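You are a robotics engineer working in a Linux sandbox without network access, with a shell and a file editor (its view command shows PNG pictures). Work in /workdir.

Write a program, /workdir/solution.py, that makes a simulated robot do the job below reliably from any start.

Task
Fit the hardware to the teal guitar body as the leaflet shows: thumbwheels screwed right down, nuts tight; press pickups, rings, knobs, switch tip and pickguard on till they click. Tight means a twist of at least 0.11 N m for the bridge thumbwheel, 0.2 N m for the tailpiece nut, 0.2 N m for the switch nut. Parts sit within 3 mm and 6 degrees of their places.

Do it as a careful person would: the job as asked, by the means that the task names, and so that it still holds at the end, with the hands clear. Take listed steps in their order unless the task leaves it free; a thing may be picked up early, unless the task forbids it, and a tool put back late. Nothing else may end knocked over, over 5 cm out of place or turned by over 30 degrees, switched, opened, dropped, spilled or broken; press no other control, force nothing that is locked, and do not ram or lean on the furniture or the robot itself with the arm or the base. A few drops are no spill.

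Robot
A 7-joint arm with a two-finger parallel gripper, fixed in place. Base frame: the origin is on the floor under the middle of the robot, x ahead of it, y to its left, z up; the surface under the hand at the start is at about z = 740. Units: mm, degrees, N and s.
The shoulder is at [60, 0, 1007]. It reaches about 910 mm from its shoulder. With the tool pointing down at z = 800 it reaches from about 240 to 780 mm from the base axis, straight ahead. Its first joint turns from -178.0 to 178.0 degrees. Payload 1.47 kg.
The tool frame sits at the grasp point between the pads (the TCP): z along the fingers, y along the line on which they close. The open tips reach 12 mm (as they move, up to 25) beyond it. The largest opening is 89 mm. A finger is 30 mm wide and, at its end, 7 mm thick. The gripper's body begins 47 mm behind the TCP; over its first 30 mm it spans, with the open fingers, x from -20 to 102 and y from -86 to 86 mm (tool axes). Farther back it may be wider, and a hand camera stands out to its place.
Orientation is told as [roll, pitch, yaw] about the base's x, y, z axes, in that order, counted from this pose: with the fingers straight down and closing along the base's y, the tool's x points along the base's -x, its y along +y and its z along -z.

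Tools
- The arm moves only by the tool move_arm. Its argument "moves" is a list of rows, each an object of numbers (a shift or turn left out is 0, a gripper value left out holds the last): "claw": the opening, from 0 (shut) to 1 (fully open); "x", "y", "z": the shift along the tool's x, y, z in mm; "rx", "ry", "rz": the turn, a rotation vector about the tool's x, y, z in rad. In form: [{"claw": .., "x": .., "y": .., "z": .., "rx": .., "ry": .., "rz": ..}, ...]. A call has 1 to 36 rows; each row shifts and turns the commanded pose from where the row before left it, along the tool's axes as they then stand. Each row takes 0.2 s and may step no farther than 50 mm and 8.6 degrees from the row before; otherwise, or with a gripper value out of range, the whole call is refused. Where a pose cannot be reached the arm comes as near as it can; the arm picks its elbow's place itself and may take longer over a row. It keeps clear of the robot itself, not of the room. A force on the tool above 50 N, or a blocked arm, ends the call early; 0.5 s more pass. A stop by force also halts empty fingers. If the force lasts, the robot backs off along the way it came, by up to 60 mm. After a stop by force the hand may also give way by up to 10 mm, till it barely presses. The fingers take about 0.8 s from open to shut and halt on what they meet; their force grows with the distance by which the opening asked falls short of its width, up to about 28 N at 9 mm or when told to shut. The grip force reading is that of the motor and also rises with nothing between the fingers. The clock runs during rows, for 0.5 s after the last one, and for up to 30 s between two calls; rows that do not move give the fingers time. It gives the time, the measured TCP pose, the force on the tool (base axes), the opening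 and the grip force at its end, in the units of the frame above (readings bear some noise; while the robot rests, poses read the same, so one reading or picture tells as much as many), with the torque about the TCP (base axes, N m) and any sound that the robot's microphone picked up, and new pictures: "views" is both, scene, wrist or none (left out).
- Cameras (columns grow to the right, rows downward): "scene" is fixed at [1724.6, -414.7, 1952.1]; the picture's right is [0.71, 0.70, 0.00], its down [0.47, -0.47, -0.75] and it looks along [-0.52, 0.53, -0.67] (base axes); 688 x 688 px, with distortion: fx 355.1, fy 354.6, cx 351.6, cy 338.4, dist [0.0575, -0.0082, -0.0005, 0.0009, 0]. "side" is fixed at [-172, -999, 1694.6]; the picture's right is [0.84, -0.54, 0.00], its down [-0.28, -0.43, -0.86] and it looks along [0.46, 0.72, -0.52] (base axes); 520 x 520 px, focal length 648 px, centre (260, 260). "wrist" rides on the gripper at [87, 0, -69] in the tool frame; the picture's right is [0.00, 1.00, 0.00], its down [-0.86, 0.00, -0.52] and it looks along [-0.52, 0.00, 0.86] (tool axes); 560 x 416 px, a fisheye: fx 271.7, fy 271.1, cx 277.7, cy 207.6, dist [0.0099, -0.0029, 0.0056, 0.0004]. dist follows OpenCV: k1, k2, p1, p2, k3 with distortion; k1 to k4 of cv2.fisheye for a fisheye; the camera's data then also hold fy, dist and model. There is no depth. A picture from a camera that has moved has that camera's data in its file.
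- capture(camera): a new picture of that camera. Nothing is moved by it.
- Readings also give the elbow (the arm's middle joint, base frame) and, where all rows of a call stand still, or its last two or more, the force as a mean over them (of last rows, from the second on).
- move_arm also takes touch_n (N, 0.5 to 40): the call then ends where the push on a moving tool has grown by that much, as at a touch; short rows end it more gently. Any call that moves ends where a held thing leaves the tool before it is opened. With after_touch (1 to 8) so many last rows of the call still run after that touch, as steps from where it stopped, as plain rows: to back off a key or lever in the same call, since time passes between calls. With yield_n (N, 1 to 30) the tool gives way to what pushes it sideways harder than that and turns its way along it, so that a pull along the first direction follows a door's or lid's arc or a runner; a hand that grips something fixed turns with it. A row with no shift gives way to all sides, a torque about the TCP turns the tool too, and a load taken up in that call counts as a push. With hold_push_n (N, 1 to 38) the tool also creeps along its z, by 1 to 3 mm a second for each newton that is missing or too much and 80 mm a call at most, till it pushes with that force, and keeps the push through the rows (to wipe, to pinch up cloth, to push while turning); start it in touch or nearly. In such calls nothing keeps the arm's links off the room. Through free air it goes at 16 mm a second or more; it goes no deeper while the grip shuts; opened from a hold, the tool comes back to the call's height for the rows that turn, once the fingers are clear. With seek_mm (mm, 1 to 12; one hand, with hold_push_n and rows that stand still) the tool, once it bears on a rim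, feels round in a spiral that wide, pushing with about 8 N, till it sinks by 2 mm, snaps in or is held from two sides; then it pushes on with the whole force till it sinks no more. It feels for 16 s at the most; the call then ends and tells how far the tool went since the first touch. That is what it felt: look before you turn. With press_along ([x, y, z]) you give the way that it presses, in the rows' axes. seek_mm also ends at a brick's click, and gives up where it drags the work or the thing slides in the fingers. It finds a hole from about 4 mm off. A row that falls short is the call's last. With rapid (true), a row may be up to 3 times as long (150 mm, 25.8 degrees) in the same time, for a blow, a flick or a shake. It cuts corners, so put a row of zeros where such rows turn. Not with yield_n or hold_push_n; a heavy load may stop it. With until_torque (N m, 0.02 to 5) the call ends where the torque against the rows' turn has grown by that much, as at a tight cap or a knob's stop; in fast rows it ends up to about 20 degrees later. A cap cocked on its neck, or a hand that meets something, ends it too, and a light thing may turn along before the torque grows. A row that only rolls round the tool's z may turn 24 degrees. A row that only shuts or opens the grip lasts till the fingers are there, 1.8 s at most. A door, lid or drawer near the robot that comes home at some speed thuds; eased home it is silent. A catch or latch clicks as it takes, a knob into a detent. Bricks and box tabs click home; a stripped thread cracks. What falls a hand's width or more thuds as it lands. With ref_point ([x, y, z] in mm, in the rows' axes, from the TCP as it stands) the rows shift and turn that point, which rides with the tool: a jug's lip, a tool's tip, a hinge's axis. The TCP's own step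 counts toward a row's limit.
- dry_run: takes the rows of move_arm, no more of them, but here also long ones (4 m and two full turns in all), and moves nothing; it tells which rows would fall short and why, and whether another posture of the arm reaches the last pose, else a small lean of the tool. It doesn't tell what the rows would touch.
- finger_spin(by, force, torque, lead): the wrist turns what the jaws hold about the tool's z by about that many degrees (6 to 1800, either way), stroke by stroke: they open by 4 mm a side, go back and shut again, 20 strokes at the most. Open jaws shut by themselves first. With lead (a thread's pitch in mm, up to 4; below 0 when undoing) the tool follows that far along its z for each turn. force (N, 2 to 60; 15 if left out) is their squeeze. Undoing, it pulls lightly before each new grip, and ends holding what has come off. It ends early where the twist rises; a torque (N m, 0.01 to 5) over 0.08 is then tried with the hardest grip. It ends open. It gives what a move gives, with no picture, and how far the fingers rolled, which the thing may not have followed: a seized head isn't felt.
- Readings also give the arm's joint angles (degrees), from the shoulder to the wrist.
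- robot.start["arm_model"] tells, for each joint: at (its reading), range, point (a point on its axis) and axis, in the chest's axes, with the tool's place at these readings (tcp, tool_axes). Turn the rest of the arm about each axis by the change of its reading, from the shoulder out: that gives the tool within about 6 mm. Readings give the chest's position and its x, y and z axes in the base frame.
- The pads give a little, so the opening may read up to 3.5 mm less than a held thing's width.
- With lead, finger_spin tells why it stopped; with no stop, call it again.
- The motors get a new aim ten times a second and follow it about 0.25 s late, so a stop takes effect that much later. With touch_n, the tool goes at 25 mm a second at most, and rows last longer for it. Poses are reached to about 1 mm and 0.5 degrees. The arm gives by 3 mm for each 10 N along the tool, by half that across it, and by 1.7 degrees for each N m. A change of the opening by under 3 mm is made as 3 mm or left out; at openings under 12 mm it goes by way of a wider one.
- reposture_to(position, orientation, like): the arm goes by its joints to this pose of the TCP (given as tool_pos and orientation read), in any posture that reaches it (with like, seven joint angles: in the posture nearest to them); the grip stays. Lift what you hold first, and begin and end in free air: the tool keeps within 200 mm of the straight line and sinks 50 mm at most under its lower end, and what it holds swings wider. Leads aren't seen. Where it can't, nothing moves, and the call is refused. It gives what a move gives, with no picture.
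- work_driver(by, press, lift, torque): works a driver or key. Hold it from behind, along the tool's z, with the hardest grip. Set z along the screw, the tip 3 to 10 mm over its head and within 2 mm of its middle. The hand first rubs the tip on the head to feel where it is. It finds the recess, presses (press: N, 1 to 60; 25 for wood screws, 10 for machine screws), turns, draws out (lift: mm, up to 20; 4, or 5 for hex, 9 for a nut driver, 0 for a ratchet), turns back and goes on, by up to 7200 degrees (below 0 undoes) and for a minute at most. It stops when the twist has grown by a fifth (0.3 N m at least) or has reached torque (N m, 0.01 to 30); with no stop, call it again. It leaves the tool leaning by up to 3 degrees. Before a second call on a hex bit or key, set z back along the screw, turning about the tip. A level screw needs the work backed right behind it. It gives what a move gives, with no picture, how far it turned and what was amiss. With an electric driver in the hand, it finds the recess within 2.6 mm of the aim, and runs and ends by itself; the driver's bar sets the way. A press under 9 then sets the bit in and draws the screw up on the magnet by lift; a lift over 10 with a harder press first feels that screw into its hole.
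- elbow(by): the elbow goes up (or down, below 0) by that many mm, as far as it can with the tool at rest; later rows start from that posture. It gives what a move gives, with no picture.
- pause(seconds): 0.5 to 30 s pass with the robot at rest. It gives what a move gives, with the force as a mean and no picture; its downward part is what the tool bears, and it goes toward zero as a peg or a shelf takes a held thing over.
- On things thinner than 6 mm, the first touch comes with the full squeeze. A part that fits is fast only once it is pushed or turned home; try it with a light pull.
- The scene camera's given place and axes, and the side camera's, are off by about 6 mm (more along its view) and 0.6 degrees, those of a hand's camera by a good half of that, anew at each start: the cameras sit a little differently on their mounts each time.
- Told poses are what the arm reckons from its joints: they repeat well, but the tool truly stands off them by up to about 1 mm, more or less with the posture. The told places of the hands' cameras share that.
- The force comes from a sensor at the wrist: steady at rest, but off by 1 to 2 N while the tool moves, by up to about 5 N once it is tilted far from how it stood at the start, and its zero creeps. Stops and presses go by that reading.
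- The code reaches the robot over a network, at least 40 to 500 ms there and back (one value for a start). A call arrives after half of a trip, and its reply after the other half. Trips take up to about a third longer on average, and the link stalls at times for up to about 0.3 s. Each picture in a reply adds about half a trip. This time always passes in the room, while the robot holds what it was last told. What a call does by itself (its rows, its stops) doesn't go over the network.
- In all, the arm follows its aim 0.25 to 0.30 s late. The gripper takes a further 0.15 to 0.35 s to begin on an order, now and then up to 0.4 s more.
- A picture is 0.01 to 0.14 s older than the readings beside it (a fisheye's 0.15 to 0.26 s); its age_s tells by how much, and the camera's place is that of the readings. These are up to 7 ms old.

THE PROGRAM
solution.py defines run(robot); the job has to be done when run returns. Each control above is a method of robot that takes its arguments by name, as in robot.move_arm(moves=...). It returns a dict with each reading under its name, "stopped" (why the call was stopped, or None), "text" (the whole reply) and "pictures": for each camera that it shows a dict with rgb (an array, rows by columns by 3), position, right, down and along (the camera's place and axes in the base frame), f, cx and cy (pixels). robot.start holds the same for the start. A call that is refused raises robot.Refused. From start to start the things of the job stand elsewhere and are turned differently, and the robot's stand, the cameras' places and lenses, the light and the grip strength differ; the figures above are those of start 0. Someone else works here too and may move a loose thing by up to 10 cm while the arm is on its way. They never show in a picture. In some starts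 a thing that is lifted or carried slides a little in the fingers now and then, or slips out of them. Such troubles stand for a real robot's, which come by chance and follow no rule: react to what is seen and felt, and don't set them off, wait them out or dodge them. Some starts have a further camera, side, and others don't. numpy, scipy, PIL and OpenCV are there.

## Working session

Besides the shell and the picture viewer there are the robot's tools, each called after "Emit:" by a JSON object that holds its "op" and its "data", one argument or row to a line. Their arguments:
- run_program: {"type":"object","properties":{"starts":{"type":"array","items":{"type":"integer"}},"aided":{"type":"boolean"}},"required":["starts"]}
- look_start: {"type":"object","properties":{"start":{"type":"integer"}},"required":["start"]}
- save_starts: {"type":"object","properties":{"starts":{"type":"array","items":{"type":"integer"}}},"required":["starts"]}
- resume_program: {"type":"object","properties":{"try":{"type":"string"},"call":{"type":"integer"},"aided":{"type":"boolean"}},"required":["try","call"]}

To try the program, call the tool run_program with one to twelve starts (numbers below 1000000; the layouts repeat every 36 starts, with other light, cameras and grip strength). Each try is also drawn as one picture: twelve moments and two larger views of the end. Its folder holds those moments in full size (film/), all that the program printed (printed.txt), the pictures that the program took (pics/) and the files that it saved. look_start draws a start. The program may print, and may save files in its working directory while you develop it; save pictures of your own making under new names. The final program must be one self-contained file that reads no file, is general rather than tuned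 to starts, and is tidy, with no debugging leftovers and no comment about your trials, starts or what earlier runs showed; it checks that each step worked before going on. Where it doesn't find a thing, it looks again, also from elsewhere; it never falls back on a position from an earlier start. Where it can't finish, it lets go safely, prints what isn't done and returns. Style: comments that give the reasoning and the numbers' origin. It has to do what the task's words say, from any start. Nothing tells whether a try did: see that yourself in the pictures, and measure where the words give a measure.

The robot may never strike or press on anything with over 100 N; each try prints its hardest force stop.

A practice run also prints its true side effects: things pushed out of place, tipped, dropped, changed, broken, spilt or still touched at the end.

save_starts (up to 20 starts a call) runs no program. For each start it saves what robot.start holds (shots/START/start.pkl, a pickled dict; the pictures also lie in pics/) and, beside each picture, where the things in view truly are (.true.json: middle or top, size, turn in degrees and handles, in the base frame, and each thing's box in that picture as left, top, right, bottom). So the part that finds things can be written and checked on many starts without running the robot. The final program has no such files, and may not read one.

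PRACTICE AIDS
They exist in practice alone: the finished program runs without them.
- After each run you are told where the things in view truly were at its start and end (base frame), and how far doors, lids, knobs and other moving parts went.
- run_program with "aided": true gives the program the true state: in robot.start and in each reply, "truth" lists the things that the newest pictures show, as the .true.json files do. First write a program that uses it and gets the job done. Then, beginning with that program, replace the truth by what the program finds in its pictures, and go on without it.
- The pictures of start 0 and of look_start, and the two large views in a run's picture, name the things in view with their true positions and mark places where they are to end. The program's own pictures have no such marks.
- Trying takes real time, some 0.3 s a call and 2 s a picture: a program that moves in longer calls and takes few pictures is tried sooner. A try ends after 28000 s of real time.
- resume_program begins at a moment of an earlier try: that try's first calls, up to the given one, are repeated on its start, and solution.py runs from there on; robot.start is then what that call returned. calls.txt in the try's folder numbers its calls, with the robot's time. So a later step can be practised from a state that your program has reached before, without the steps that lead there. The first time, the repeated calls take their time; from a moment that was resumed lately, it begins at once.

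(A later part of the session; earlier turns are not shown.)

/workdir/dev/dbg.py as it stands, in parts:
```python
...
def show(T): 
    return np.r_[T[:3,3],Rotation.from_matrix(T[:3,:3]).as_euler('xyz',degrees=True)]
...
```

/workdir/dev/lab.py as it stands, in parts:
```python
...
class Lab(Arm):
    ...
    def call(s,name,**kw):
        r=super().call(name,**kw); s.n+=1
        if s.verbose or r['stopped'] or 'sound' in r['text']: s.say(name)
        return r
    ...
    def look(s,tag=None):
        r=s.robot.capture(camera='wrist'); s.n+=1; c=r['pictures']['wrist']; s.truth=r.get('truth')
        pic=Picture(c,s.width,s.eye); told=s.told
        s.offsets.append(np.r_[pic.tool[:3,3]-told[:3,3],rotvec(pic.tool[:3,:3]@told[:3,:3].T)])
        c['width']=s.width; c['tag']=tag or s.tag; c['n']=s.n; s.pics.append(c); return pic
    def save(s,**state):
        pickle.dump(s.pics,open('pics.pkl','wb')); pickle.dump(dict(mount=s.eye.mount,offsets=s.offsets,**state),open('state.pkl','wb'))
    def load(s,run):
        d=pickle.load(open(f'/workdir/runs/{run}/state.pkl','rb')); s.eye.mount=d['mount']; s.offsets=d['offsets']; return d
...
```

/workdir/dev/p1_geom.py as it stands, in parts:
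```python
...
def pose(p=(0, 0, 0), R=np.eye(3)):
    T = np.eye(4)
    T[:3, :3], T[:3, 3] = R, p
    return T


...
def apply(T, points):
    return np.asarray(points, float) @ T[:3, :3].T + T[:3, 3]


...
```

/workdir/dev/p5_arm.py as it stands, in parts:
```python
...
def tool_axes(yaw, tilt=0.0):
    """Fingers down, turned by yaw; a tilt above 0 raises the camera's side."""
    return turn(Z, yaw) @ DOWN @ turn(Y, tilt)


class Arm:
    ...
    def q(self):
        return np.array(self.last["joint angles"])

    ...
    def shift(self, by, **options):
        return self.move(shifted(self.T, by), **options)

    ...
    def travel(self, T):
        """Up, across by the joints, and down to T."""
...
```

Emit:
{"op": "run_program", "data": {
  "starts": [0],
  "aided": true
}}

```text
start 0: the program ran to its end; ended at 71 s after 40 calls; force stops 0; side effects: guitar wheel1 is still touched; picture: runs/008_start0/film.png
truly, at the start (base frame, mm): guitar body middle [608.0, 37.0, 777.0], turned -90.0 degrees; guitar bridge middle [633.0, 405.0, 755.0], turned 0.0 degrees; tailpiece middle [670.0, 330.0, 756.0], turned 0.0 degrees; control plate middle [718.0, 365.0, 757.0], turned -90.0 degrees; bridge thumbwheel middle [485.0, 427.0, 752.0], turned -90.0 degrees; bridge thumbwheel middle [485.0, 365.0, 752.0], turned -90.0 degrees; tailpiece nut middle [635.0, 477.0, 746.0], turned 2.0 degrees; tailpiece nut middle [599.0, 350.0, 754.0], turned -89.0 degrees; neck pickup middle [339.0, -305.0, 753.0], turned 146.0 degrees; middle pickup middle [497.0, -235.0, 757.0], turned 82.0 degrees; bridge pickup middle [512.0, -315.0, 761.0], turned -90.0 degrees; pickup ring middle [612.0, -280.0, 752.0], turned -90.0 degrees; pickup ring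 middle [612.0, -370.0, 752.0], turned -90.0 degrees; switch nut middle [485.0, 303.0, 752.0], turned -90.0 degrees; switch tip middle [625.0, 308.0, 754.0], turned -104.0 degrees; dome knob middle [324.0, 440.0, 749.0], turned -4.0 degrees
truly, at the end (base frame, mm): guitar body middle [608.0, 37.0, 777.0], turned -90.0 degrees; guitar bridge middle [633.0, 405.0, 755.0], turned 0.0 degrees; tailpiece middle [670.0, 330.0, 756.0], turned 0.0 degrees; control plate middle [718.0, 365.0, 757.0], turned -90.0 degrees; bridge thumbwheel middle [485.0, 427.0, 752.0], turned -90.0 degrees; bridge thumbwheel middle [576.0, 112.0, 798.0], turned -90.0 degrees; tailpiece nut middle [599.0, 350.0, 754.0], turned -89.0 degrees; neck pickup middle [339.0, -305.0, 753.0], turned 146.0 degrees; middle pickup middle [497.0, -235.0, 757.0], turned 82.0 degrees; bridge pickup middle [512.0, -315.0, 761.0], turned -90.0 degrees; pickup ring middle [612.0, -280.0, 752.0], turned -90.0 degrees; pickup ring middle [612.0, -370.0, 752.0], turned -90.0 degrees; switch nut middle [485.0, 303.0, 752.0], turned -90.0 degrees; switch tip middle [625.0, 308.0, 754.0], turned -104.0 degrees; dome knob middle [324.0, 440.0, 749.0], turned -4.0 degrees; dome knob middle [538.0, 365.0, 757.0], turned -90.0 degrees
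body [612.98  40.29 783.99   0.23   0.24  -0.67] 0.682509206938741 mount [ 89.59   2.82 -72.74 -31.6   -0.03  89.92]
wheel [485.39 365.6  748.28  -0.24  -0.41   0.  ] 0.6793945543668305
#29 gripped t=57 p=[485.51 365.56 775.21] F=[-0.01  0.    0.11] M=[ 0.   -0.03  0.  ] w=21.9 g=28.2 
[ -0.01   0.    26.94 179.97   0.66   0.09] [  0.48  -0.25  26.93 179.89   0.43   0.09] 0.5530024972747776
post [576.93 113.62 806.44] [576.71 113.68 806.43] 0.6790929447738657
#39 touch t=71 p=[577.03 113.61 821.69] F=[-0.33  0.34 -0.06] M=[-0.06 -0.04  0.  ] w=21.9 g=27.4 
bottom over body [-36.67  72.96  10.32]
```

```bash
cd /workdir; tail -5 runs/008_start0/calls.txt | cut -c1-200; cat > solution.py <<'E'
import sys; sys.path.insert(0,'/workdir/dev')
from lab import *
def wheel(a):
    return [(t['centre'],t['yaw'],t['tilt']) for t in a.truth if t['name']=='bridge thumbwheel' and t['centre'][2]>780]
def run(robot):
    a=Lab(robot); d=a.load('008_start0'); B,H=d['B'],d['H']; a.verbose=True
    def h(): print('   bottom',apply(inv(B),apply(a.T,H[:3,3])))
    a.shift(-10*Z,step=1,touch_n=3); h(); a.call('pause',seconds=.5); a.look()
    a.call('move_arm',moves=[{}]*8,hold_push_n=5); h()
    for k in range(3):
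        a.call('move_arm',moves=[{'rz':.35}]*4+[{}],hold_push_n=5,until_torque=.1); h()
    a.look(); print(wheel(a))
    a.call('finger_spin',by=720,force=15,torque=.15,lead=1); h(); a.look(); print(wheel(a))
    a.save(B=B,H=H)
E
```

```text
36 63.8 s capture
37 65.4 s move_arm
38 69.4 s move_arm
39 70.6 s pause
40 70.8 s capture
```

View /workdir/runs/008_start0/film.png

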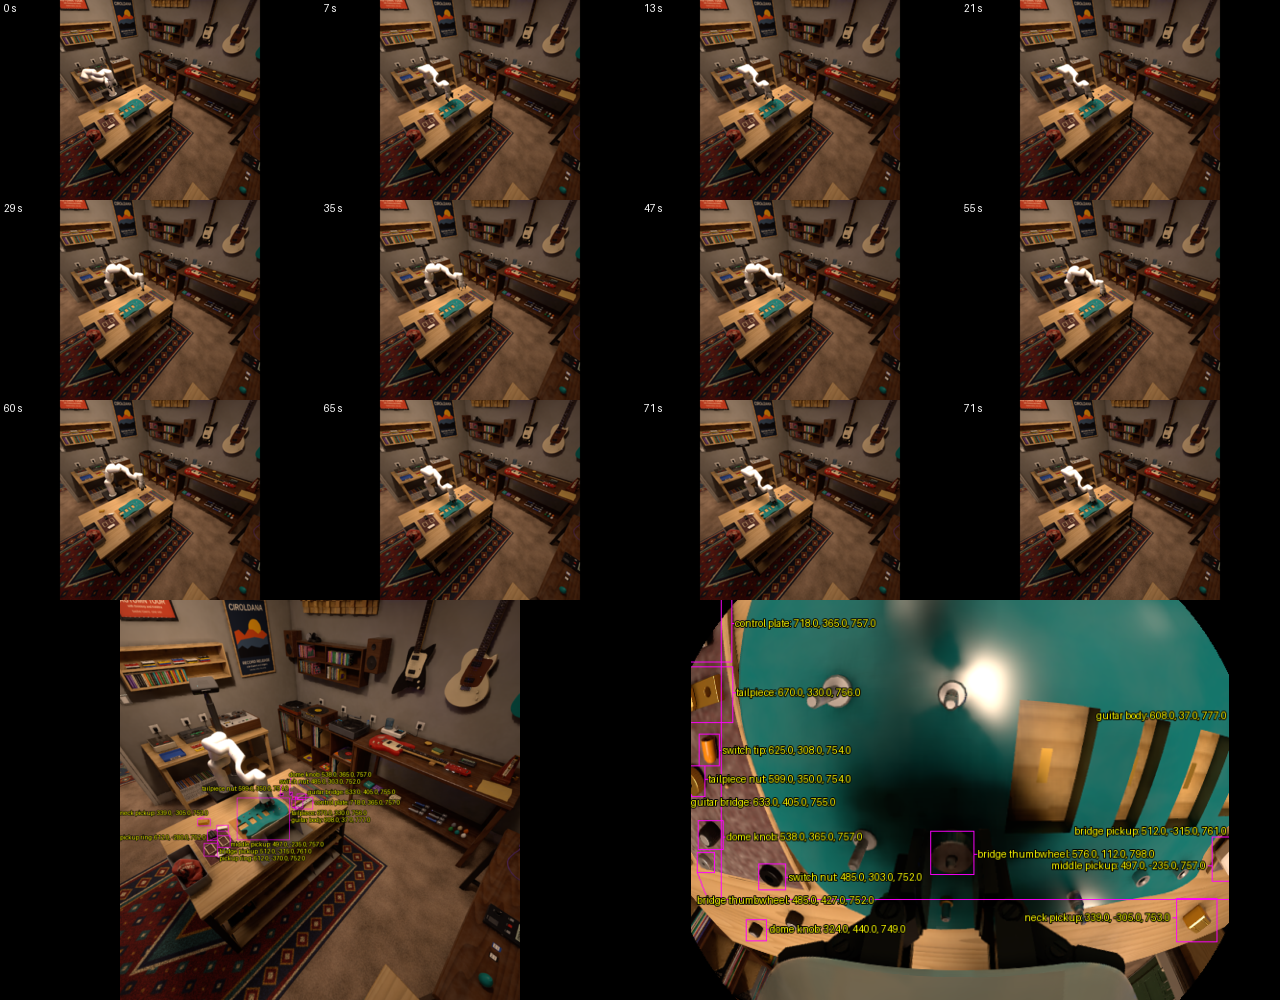

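Emit:
{"op": "resume_program", "data": {
  "try": "008_start0",
  "call": 40,
  "aided": true
}}

```text
start 0: the program ran to its end; ended at 141 s after 10 calls; force stops 0; side effects: none; picture: runs/009_start0/film.png
truly, at the start (base frame, mm): guitar body middle [608.0, 37.0, 777.0], turned -90.0 degrees; guitar bridge middle [633.0, 405.0, 755.0], turned 0.0 degrees; tailpiece middle [670.0, 330.0, 756.0], turned 0.0 degrees; control plate middle [718.0, 365.0, 757.0], turned -90.0 degrees; bridge thumbwheel middle [485.0, 427.0, 752.0], turned -90.0 degrees; bridge thumbwheel middle [485.0, 365.0, 752.0], turned -90.0 degrees; tailpiece nut middle [635.0, 477.0, 746.0], turned 2.0 degrees; tailpiece nut middle [599.0, 350.0, 754.0], turned -89.0 degrees; neck pickup middle [339.0, -305.0, 753.0], turned 146.0 degrees; middle pickup middle [497.0, -235.0, 757.0], turned 82.0 degrees; bridge pickup middle [512.0, -315.0, 761.0], turned -90.0 degrees; pickup ring middle [612.0, -280.0, 752.0], turned -90.0 degrees; pickup ring middle [612.0, -370.0, 752.0], turned -90.0 degrees; switch nut middle [485.0, 303.0, 752.0], turned -90.0 degrees; switch tip middle [625.0, 308.0, 754.0], turned -104.0 degrees; dome knob middle [324.0, 440.0, 749.0], turned -4.0 degrees
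truly, at the end (base frame, mm): guitar body middle [607.0, 34.0, 777.0], turned -90.0 degrees; guitar bridge middle [633.0, 405.0, 755.0], turned 0.0 degrees; tailpiece middle [670.0, 330.0, 756.0], turned 0.0 degrees; control plate middle [718.0, 365.0, 757.0], turned -90.0 degrees; bridge thumbwheel middle [485.0, 427.0, 752.0], turned -90.0 degrees; bridge thumbwheel middle [574.0, 109.0, 792.0], turned 74.0 degrees; tailpiece nut middle [635.0, 477.0, 746.0], turned 2.0 degrees; tailpiece nut middle [599.0, 350.0, 754.0], turned -89.0 degrees; neck pickup middle [339.0, -305.0, 753.0], turned 146.0 degrees; middle pickup middle [497.0, -235.0, 757.0], turned 82.0 degrees; bridge pickup middle [512.0, -315.0, 761.0], turned -90.0 degrees; pickup ring middle [612.0, -280.0, 752.0], turned -90.0 degrees; pickup ring middle [612.0, -370.0, 752.0], turned -90.0 degrees; switch nut middle [485.0, 303.0, 752.0], turned -90.0 degrees; switch tip middle [625.0, 308.0, 754.0], turned -104.0 degrees; dome knob middle [324.0, 440.0, 749.0], turned -4.0 degrees
#1 move_arm t=73 p=[576.72 113.39 817.68] F=[-0.2  0.3  0.2] M=[-0.04  0.01  0.01] w=21.9 g=27.6 stopped in row 5: the force on the tool changed by as much as was asked; the commanded pose now lies on the row's line, as far along as the tool got
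   bottom [-37.01  72.73   6.31]
#2 pause t=74 p=[576.72 113.39 817.68] F=[-0.16  0.25  0.21] M=[-0.02 -0.01  0.01] w=21.9 g=28.2 
#4 move_arm t=77 p=[576.72 113.41 817.69] F=[-2.53 -0.28  4.73] M=[-0.04  0.07  0.  ] w=21.9 g=27.9 
   bottom [-36.97  72.75   6.32]
#5 move_arm t=78 p=[576.52 113.31 817.49] F=[-2.2 -0.3  4.1] M=[-0.01  0.03  0.02] w=21.9 g=27.9 
   bottom [-37.06  72.61   6.12]
#6 move_arm t=80 p=[576.32 113.41 817.29] F=[-2.4 -0.2  4.5] M=[-0.05  0.07  0.02] w=21.9 g=27.9 
   bottom [-37.3   72.7    5.92]
#7 move_arm t=82 p=[574.62 109.91 815.69] F=[-3.6 -4.3 -2.5] M=[-0.07  0.09 -0.02] w=21.6 g=27.8 out of reach, approached as far as the arm can: row 3 (row 3: joint 7 at its end (1 is at the shoulder); short by 0.0 mm and 15.0 degrees)
   bottom [-39.16  69.06   4.31]
[([574.0, 109.0, 794.0], 74.0, 0)]
#9 finger_spin t=140 p=[575.2  110.11 812.5 ] F=[-0.22 -0.01  0.29] M=[-0.01 -0.04  0.  ] w=32.7 g=0.1 fingers rolled: 720.0 | strokes: 6
   bottom [-38.33  69.16   1.13]
[([574.0, 109.0, 792.0], 74.0, 0)]
```

```bash
cd /workdir; ls runs dev; cat runs/009_start0/calls.txt | tail -12; cat > solution.py <<'E'
import sys; sys.path.insert(0,'/workdir/dev')
from lab import *
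def wheel(a):
    return [(t['centre'],t['yaw'],t['tilt']) for t in a.truth if t['name']=='bridge thumbwheel' and t['centre'][2]>780]
def run(robot):
    a=Lab(robot); d=a.load('008_start0'); B,H=d['B'],d['H']; a.verbose=True
    def h(): print('   bottom',apply(inv(B),apply(a.T,H[:3,3])),'J7',a.q[6])
    a.shift(-10*Z,step=1,touch_n=3); h()
    t=time.time()
    a.call('finger_spin',by=1800,force=15,torque=.15,lead=1); h(); print(a.last['text']); print(time.time()-t); a.look(); print(wheel(a))
    a.call('finger_spin',by=360,force=15,torque=.15,lead=1); h(); a.look(); print(wheel(a))
    a.shift(40*Z); a.look()
    a.save(B=B,H=H)
E
```

```text
dev:
__pycache__
cam.py
core0.py
dbg.py
lab.py
p1_geom.py
p2_shape.py
p3_pic.py
p4_parts.py
p5_arm.py

runs:
003_start3
004_start0
005_start8
006_start8
007_start2
007_start7
008_start0
009_start0
39 70.6 s pause
40 70.8 s capture
41 72.7 s move_arm
42 74.0 s pause
43 74.2 s capture
44 76.7 s move_arm
45 78.5 s move_arm
46 80.3 s move_arm
47 81.7 s move_arm
48 81.9 s capture
49 140.4 s finger_spin
50 140.6 s capture
```

Emit:
{"op": "resume_program", "data": {
  "try": "008_start0",
  "call": 40,
  "aided": true
}}

```text
start 0: the program ran to its end; ended at 175 s after 7 calls; force stops 0; side effects: none; picture: runs/010_start0/film.png
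truly, at the start (base frame, mm): guitar body middle [608.0, 37.0, 777.0], turned -90.0 degrees; guitar bridge middle [633.0, 405.0, 755.0], turned 0.0 degrees; tailpiece middle [670.0, 330.0, 756.0], turned 0.0 degrees; control plate middle [718.0, 365.0, 757.0], turned -90.0 degrees; bridge thumbwheel middle [485.0, 427.0, 752.0], turned -90.0 degrees; bridge thumbwheel middle [485.0, 365.0, 752.0], turned -90.0 degrees; tailpiece nut middle [635.0, 477.0, 746.0], turned 2.0 degrees; tailpiece nut middle [599.0, 350.0, 754.0], turned -89.0 degrees; neck pickup middle [339.0, -305.0, 753.0], turned 146.0 degrees; middle pickup middle [497.0, -235.0, 757.0], turned 82.0 degrees; bridge pickup middle [512.0, -315.0, 761.0], turned -90.0 degrees; pickup ring middle [612.0, -280.0, 752.0], turned -90.0 degrees; pickup ring middle [612.0, -370.0, 752.0], turned -90.0 degrees; switch nut middle [485.0, 303.0, 752.0], turned -90.0 degrees; switch tip middle [625.0, 308.0, 754.0], turned -104.0 degrees; dome knob middle [324.0, 440.0, 749.0], turned -4.0 degrees
truly, at the end (base frame, mm): guitar body middle [608.0, 36.0, 777.0], turned -90.0 degrees; guitar bridge middle [633.0, 405.0, 755.0], turned 0.0 degrees; tailpiece middle [670.0, 330.0, 756.0], turned 0.0 degrees; control plate middle [718.0, 365.0, 757.0], turned -90.0 degrees; bridge thumbwheel middle [485.0, 427.0, 752.0], turned -90.0 degrees; bridge thumbwheel middle [576.0, 113.0, 791.0], turned -83.0 degrees; tailpiece nut middle [635.0, 477.0, 746.0], turned 2.0 degrees; tailpiece nut middle [599.0, 350.0, 754.0], turned -89.0 degrees; neck pickup middle [339.0, -305.0, 753.0], turned 146.0 degrees; middle pickup middle [497.0, -235.0, 757.0], turned 82.0 degrees; bridge pickup middle [512.0, -315.0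, 761.0], turned -90.0 degrees; pickup ring middle [612.0, -280.0, 752.0], turned -90.0 degrees; pickup ring middle [612.0, -370.0, 752.0], turned -90.0 degrees; switch nut middle [485.0, 303.0, 752.0], turned -90.0 degrees; switch tip middle [625.0, 308.0, 754.0], turned -104.0 degrees; dome knob middle [324.0, 440.0, 749.0], turned -4.0 degrees
#1 move_arm t=73 p=[576.52 113.29 817.78] F=[-0.2  0.3  0.2] M=[-0.04  0.01  0.01] w=21.9 g=28.1 stopped in row 5: the force on the tool changed by as much as was asked; the commanded pose now lies on the row's line, as far along as the tool got
   bottom [-37.21  72.63   6.41] J7 12.3
#2 finger_spin t=136 p=[576.62 113.19 815.48] F=[-0.12  0.16  0.22] M=[-0.04  0.    0.  ] w=32.7 g=0.1 fingers rolled: 1080.0 | strokes: 7
   bottom [-37.03  72.72   4.11] J7 175.4
time_s: 136.2
tool_pos: [576.0, 112.8, 815.5]
orientation: [0.5, 0.1, -0.7]
force: [-0.1, 0.3, 0.4]
mean force: [-0.12, 0.16, 0.22]
torque: [-0.04, 0.0, 0.0]
grip_width: 32.7
gripper_force: 0.1
joint angles: [49.1, 28.6, -39.9, 113.2, 25.5, 47.0, 175.4]
elbow: [200.0, 110.0, 1245.0]
chest position: [-0.1, -0.0, 1007.0]
chest axes: [[1.0, 0.0, 0.0], [0.0, 1.0, 0.0], [0.0, 0.0, 1.0]]
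fingers rolled: 1080.0
strokes: 7
108.13608002662659
[([576.0, 113.0, 792.0], -90.0, 0)]
#4 finger_spin t=173 p=[576.8  113.88 813.8 ] F=[0.06 0.06 0.26] M=[-0.05  0.01  0.  ] w=32.7 g=0.1 fingers rolled: 308.0 | strokes: 4 | stopped: the twist at the wrist rose to the torque asked for
   bottom [-36.79  73.43   2.43] J7 118.9
[([576.0, 113.0, 791.0], -83.0, 0)]
#6 move_arm t=175 p=[576.7  113.69 853.82] F=[-0.26  0.08  0.22] M=[-0.06  0.04 -0.01] w=32.7 g=0.2
```

```bash
cd /workdir; cat > solution.py <<'E'
import sys; sys.path.insert(0,'/workdir/dev')
from lab import *
def run(robot):
    a=Lab(robot); out=[]; print('begin',time.strftime('%H:%M:%S'))
    def T(tag,f):
        t=time.time(); s=a.last['time_s']; f(); out.append(f"{tag}: real {time.time()-t:.1f} sim {a.last['time_s']-s:.1f}")
    T('pause10',lambda:a.call('pause',seconds=10))
    T('rep',lambda:a.travel(pose((500,0,900),tool_axes(180))))
    T('look',a.look);T('look',a.look)
    T('move',lambda:a.shift(30*Z))
    T('grip',lambda:a.call('move_arm',moves=[{'claw':.3}]))
    print(a.q)
    T('roll',lambda:a.call('move_arm',moves=[{'rz':.41}]*6)); print(a.q,show(a.T))
    T('roll',lambda:a.call('move_arm',moves=[{'rz':-.41}]*12)); print(a.q,show(a.T))
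    T('roll',lambda:a.call('move_arm',moves=[{'rz':.41}]*12)); print(a.q,show(a.T))
    T('rapidroll',lambda:a.call('move_arm',moves=[{'rz':-.41}]*12,rapid=True)); print(a.q,show(a.T))
    T('rep',lambda:a.travel(pose((500,300,900),tool_axes(90))))
    print('; '.join(out)); print('end',time.strftime('%H:%M:%S'))
E
```

```text
(no output)
```

Emit:
{"op": "run_program", "data": {
  "starts": [0,1,2,3],
  "aided": true
}}

```text
start 0: the program ran to its end; ended at 39 s after 13 calls; force stops 0; side effects: none; picture: runs/011_start0/film.png
truly, at the start (base frame, mm): guitar body middle [608.0, 37.0, 777.0], turned -90.0 degrees; guitar bridge middle [633.0, 405.0, 755.0], turned 0.0 degrees; tailpiece middle [670.0, 330.0, 756.0], turned 0.0 degrees; control plate middle [718.0, 365.0, 757.0], turned -90.0 degrees; bridge thumbwheel middle [485.0, 427.0, 752.0], turned -90.0 degrees; bridge thumbwheel middle [485.0, 365.0, 752.0], turned -90.0 degrees; tailpiece nut middle [635.0, 477.0, 746.0], turned 2.0 degrees; tailpiece nut middle [599.0, 350.0, 754.0], turned -89.0 degrees; neck pickup middle [339.0, -305.0, 753.0], turned 146.0 degrees; middle pickup middle [497.0, -235.0, 757.0], turned 82.0 degrees; bridge pickup middle [512.0, -315.0, 761.0], turned -90.0 degrees; pickup ring middle [612.0, -280.0, 752.0], turned -90.0 degrees; pickup ring middle [612.0, -370.0, 752.0], turned -90.0 degrees; switch nut middle [485.0, 303.0, 752.0], turned -90.0 degrees; switch tip middle [625.0, 308.0, 754.0], turned -104.0 degrees; dome knob middle [324.0, 440.0, 749.0], turned -4.0 degrees
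truly, at the end (base frame, mm): guitar body middle [608.0, 37.0, 777.0], turned -90.0 degrees; guitar bridge middle [633.0, 405.0, 755.0], turned 0.0 degrees; tailpiece middle [670.0, 330.0, 756.0], turned 0.0 degrees; control plate middle [718.0, 365.0, 757.0], turned -90.0 degrees; bridge thumbwheel middle [485.0, 427.0, 752.0], turned -90.0 degrees; bridge thumbwheel middle [485.0, 365.0, 752.0], turned -90.0 degrees; tailpiece nut middle [635.0, 477.0, 746.0], turned 2.0 degrees; tailpiece nut middle [599.0, 350.0, 754.0], turned -89.0 degrees; neck pickup middle [339.0, -305.0, 753.0], turned 146.0 degrees; middle pickup middle [497.0, -235.0, 757.0], turned 82.0 degrees; bridge pickup middle [512.0, -315.0, 761.0], turned -90.0 degrees; pickup ring middle [612.0, -280.0, 752.0], turned -90.0 degrees; pickup ring middle [612.0, -370.0, 752.0], turned -90.0 degrees; switch nut middle [485.0, 303.0, 752.0], turned -90.0 degrees; switch tip middle [625.0, 308.0, 754.0], turned -104.0 degrees; dome knob middle [324.0, 440.0, 749.0], turned -4.0 degrees
begin 19:54:28
[  4.7  -3.6  -4.5 127.5  -0.4  55.7   0.3]
[  0.1  -3.4   0.  127.1  -0.1  55.9 141.3] [ 500.91    0.73  929.81 -179.68    0.28 -141.17]
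[   7.2   -3.3   -7.1  127.    -0.4   56.  -140.8] [500.91   1.03 929.81 179.73   0.13 141.13]
[ -1.4  -3.4   1.4 127.1   0.4  56.  141. ] [ 500.51    1.63  930.01 -179.98    0.38 -141.27]
[   6.    -3.3   -5.9  127.1   -0.3   56.  -140.8] [500.81   1.23 929.91 179.73   0.13 140.93]
pause10: real 6.3 sim 10.7; rep: real 3.9 sim 5.2; look: real 1.3 sim 0.0; look: real 0.9 sim 0.0; move: real 1.0 sim 2.1; grip: real 1.2 sim 1.8; roll: real 1.3 sim 2.0; roll: real 2.5 sim 3.2; roll: real 2.0 sim 3.2; rapidroll: real 2.4 sim 3.2; rep: real 5.3 sim 7.6
end 19:54:56

start 1: the program ran to its end; ended at 39 s after 13 calls; force stops 0; side effects: none; picture: runs/011_start1/film.png
truly, at the start (base frame, mm): guitar body middle [609.0, -77.0, 777.0], turned -90.0 degrees; guitar bridge middle [648.0, 257.0, 755.0], turned -171.0 degrees; tailpiece middle [617.0, 156.0, 754.0], turned 79.0 degrees; control plate middle [718.0, 265.0, 757.0], turned -90.0 degrees; bridge thumbwheel middle [524.0, 372.0, 749.0], turned 9.0 degrees; bridge thumbwheel middle [485.0, 265.0, 752.0], turned -90.0 degrees; tailpiece nut middle [611.0, 353.0, 754.0], turned 158.0 degrees; tailpiece nut middle [591.0, 265.0, 754.0], turned -90.0 degrees; neck pickup middle [443.0, -521.0, 758.0], turned -5.0 degrees; middle pickup middle [516.0, -309.0, 756.0], turned 90.0 degrees; bridge pickup middle [431.0, -340.0, 757.0], turned 22.0 degrees; pickup ring middle [612.0, -380.0, 752.0], turned -90.0 degrees; pickup ring middle [598.0, -467.0, 752.0], turned 8.0 degrees; switch nut middle [441.0, 141.0, 744.0], turned 155.0 degrees; switch tip middle [674.0, 326.0, 754.0], turned 58.0 degrees; dome knob middle [427.0, 367.0, 749.0], turned -60.0 degrees
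truly, at the end (base frame, mm): guitar body middle [609.0, -77.0, 777.0], turned -90.0 degrees; guitar bridge middle [648.0, 257.0, 755.0], turned -171.0 degrees; tailpiece middle [617.0, 156.0, 754.0], turned 79.0 degrees; control plate middle [718.0, 265.0, 757.0], turned -90.0 degrees; bridge thumbwheel middle [524.0, 372.0, 749.0], turned 9.0 degrees; bridge thumbwheel middle [485.0, 265.0, 752.0], turned -90.0 degrees; tailpiece nut middle [611.0, 353.0, 754.0], turned 158.0 degrees; tailpiece nut middle [591.0, 265.0, 754.0], turned -90.0 degrees; neck pickup middle [443.0, -521.0, 758.0], turned -5.0 degrees; middle pickup middle [516.0, -309.0, 756.0], turned 90.0 degrees; bridge pickup middle [431.0, -340.0, 757.0], turned 22.0 degrees; pickup ring middle [612.0, -380.0, 752.0], turned -90.0 degrees; pickup ring middle [598.0, -467.0, 752.0], turned 8.0 degrees; switch nut middle [441.0, 141.0, 744.0], turned 155.0 degrees; switch tip middle [674.0, 326.0, 754.0], turned 58.0 degrees; dome knob middle [427.0, 367.0, 749.0], turned -60.0 degrees
begin 19:54:28
[  8.4  -3.3  -8.3 127.   -0.4  56.4   0.2]
[  3.7  -3.3  -3.7 127.    0.1  56.2 141. ] [ 500.55    0.99  929.97  179.77    0.19 -141.08]
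[   9.7   -3.3   -9.5  126.9   -0.5   56.4 -140.8] [500.45   0.89 930.27 179.91  -0.14 141.12]
[  1.   -3.3  -0.9 127.   -0.1  56.3 141.2] [ 500.35    0.39  930.17  179.97   -0.01 -141.28]
[   7.6   -3.4   -7.4  127.1   -0.4   56.1 -140.7] [500.25   1.09 929.97 179.91  -0.04 141.02]
pause10: real 6.2 sim 10.7; rep: real 3.7 sim 4.9; look: real 1.1 sim 0.0; look: real 0.8 sim 0.0; move: real 0.9 sim 2.0; grip: real 1.0 sim 1.8; roll: real 1.3 sim 2.1; roll: real 2.3 sim 3.2; roll: real 2.0 sim 3.1; rapidroll: real 2.3 sim 3.1; rep: real 5.0 sim 7.5
end 19:54:55

start 2: the program ran to its end; ended at 36 s after 13 calls; force stops 0; side effects: none; picture: runs/011_start2/film.png
truly, at the start (base frame, mm): guitar body middle [609.0, 23.0, 777.0], turned -90.0 degrees; guitar bridge middle [633.0, 405.0, 755.0], turned 0.0 degrees; tailpiece middle [672.0, 357.0, 756.0], turned 178.0 degrees; control plate middle [718.0, 365.0, 757.0], turned -90.0 degrees; bridge thumbwheel middle [490.0, 470.0, 750.0], turned -60.0 degrees; bridge thumbwheel middle [485.0, 365.0, 752.0], turned -90.0 degrees; tailpiece nut middle [590.0, 455.0, 754.0], turned 80.0 degrees; tailpiece nut middle [621.0, 292.0, 754.0], turned -177.0 degrees; neck pickup middle [512.0, -387.0, 761.0], turned -90.0 degrees; middle pickup middle [488.0, -247.0, 757.0], turned 111.0 degrees; bridge pickup middle [420.0, -281.0, 753.0], turned -160.0 degrees; pickup ring middle [612.0, -280.0, 752.0], turned -90.0 degrees; pickup ring middle [612.0, -370.0, 752.0], turned -90.0 degrees; switch nut middle [496.0, 259.0, 750.0], turned -152.0 degrees; switch tip middle [659.0, 448.0, 754.0], turned -135.0 degrees; dome knob middle [407.0, 402.0, 749.0], turned 119.0 degrees
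truly, at the end (base frame, mm): guitar body middle [609.0, 23.0, 777.0], turned -90.0 degrees; guitar bridge middle [633.0, 405.0, 755.0], turned 0.0 degrees; tailpiece middle [672.0, 357.0, 756.0], turned 178.0 degrees; control plate middle [718.0, 365.0, 757.0], turned -90.0 degrees; bridge thumbwheel middle [490.0, 470.0, 750.0], turned -60.0 degrees; bridge thumbwheel middle [485.0, 365.0, 752.0], turned -90.0 degrees; tailpiece nut middle [590.0, 455.0, 754.0], turned 80.0 degrees; tailpiece nut middle [621.0, 292.0, 754.0], turned -177.0 degrees; neck pickup middle [512.0, -387.0, 761.0], turned -90.0 degrees; middle pickup middle [488.0, -247.0, 757.0], turned 111.0 degrees; bridge pickup middle [420.0, -281.0, 753.0], turned -160.0 degrees; pickup ring middle [612.0, -280.0, 752.0], turned -90.0 degrees; pickup ring middle [612.0, -370.0, 752.0], turned -90.0 degrees; switch nut middle [496.0, 259.0, 750.0], turned -152.0 degrees; switch tip middle [659.0, 448.0, 754.0], turned -135.0 degrees; dome knob middle [407.0, 402.0, 749.0], turned 119.0 degrees
begin 19:54:28
[ 15.1  -3.2 -15.  126.8  -0.7  56.5   0.2]
[  9.8  -3.2  -9.8 126.9  -0.3  56.4 141. ] [ 500.09    0.05  929.81  179.81    0.11 -140.77]
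[  14.6   -3.1  -14.3  126.7   -0.8   56.5 -140.7] [ 500.49    0.95  929.21 -179.98   -0.19  141.43]
[  5.   -3.1  -4.9 126.9  -0.2  56.4 140.9] [ 500.09    0.75  929.21 -179.99   -0.09 -140.67]
[  10.4   -3.2  -10.4  126.9   -0.5   56.5 -140.9] [ 499.79    0.15  929.61 -179.98   -0.19  141.23]
pause10: real 6.3 sim 10.6; rep: real 3.6 sim 4.7; look: real 0.9 sim 0.0; look: real 0.6 sim 0.0; move: real 0.7 sim 1.4; grip: real 1.4 sim 1.6; roll: real 1.2 sim 1.8; roll: real 1.9 sim 3.0; roll: real 2.3 sim 3.0; rapidroll: real 1.9 sim 3.0; rep: real 5.2 sim 7.2
end 19:54:54

start 3: the program ran to its end; ended at 36 s after 13 calls; force stops 0; side effects: none; picture: runs/011_start3/film.png
truly, at the start (base frame, mm): guitar body middle [659.0, 23.0, 777.0], turned -90.0 degrees; guitar bridge middle [683.0, 405.0, 755.0], turned 0.0 degrees; tailpiece middle [720.0, 330.0, 756.0], turned 0.0 degrees; control plate middle [768.0, 365.0, 757.0], turned -90.0 degrees; bridge thumbwheel middle [535.0, 427.0, 752.0], turned -90.0 degrees; bridge thumbwheel middle [528.0, 342.0, 752.0], turned -122.0 degrees; tailpiece nut middle [641.0, 427.0, 754.0], turned -90.0 degrees; tailpiece nut middle [660.0, 278.0, 754.0], turned -41.0 degrees; neck pickup middle [431.0, -400.0, 753.0], turned 45.0 degrees; middle pickup middle [477.0, -294.0, 749.0], turned 33.0 degrees; bridge pickup middle [562.0, -315.0, 761.0], turned -90.0 degrees; pickup ring middle [665.0, -238.0, 752.0], turned -128.0 degrees; pickup ring middle [662.0, -370.0, 752.0], turned -90.0 degrees; switch nut middle [520.0, 247.0, 744.0], turned -151.0 degrees; switch tip middle [643.0, 322.0, 754.0], turned -90.0 degrees; dome knob middle [575.0, 450.0, 757.0], turned 56.0 degrees
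truly, at the end (base frame, mm): guitar body middle [659.0, 23.0, 777.0], turned -90.0 degrees; guitar bridge middle [683.0, 405.0, 755.0], turned 0.0 degrees; tailpiece middle [720.0, 330.0, 756.0], turned 0.0 degrees; control plate middle [768.0, 365.0, 757.0], turned -90.0 degrees; bridge thumbwheel middle [535.0, 427.0, 752.0], turned -90.0 degrees; bridge thumbwheel middle [528.0, 342.0, 752.0], turned -122.0 degrees; tailpiece nut middle [641.0, 427.0, 754.0], turned -90.0 degrees; tailpiece nut middle [660.0, 278.0, 754.0], turned -41.0 degrees; neck pickup middle [431.0, -400.0, 753.0], turned 45.0 degrees; middle pickup middle [477.0, -294.0, 749.0], turned 33.0 degrees; bridge pickup middle [562.0, -315.0, 761.0], turned -90.0 degrees; pickup ring middle [665.0, -238.0, 752.0], turned -128.0 degrees; pickup ring middle [662.0, -370.0, 752.0], turned -90.0 degrees; switch nut middle [520.0, 247.0, 744.0], turned -151.0 degrees; switch tip middle [643.0, 322.0, 754.0], turned -90.0 degrees; dome knob middle [575.0, 450.0, 757.0], turned 56.0 degrees
begin 19:54:28
[  6.1  -3.2  -5.9 126.9  -0.4  56.4   0.1]
[  1.8  -3.3  -1.8 127.    0.   56.3 140.9] [ 500.48    0.47  930.37  179.88    0.16 -141.01]
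[   8.2   -3.4   -8.   127.1   -0.5   56.1 -140.9] [500.38   1.07 930.17 179.74   0.1  141.19]
[ -0.1  -3.3   0.2 127.   -0.2  56.3 141.1] [ 500.08    0.77  930.07 -179.92   -0.04 -141.01]
[   6.7   -3.3   -6.6  127.1   -0.2   56.2 -141.3] [500.28   0.87 930.07 179.74  -0.1  141.39]
pause10: real 6.2 sim 10.6; rep: real 3.8 sim 4.6; look: real 0.9 sim 0.0; look: real 0.6 sim 0.0; move: real 0.8 sim 1.4; grip: real 1.3 sim 1.5; roll: real 1.1 sim 1.8; roll: real 1.9 sim 3.0; roll: real 2.3 sim 3.0; rapidroll: real 2.0 sim 3.0; rep: real 5.5 sim 7.1
end 19:54:55
```

```bash
nproc; uptime
```

```text
2
 19:55:04 up  1:10,  0 users,  load average: 0.16, 0.03, 0.01
```

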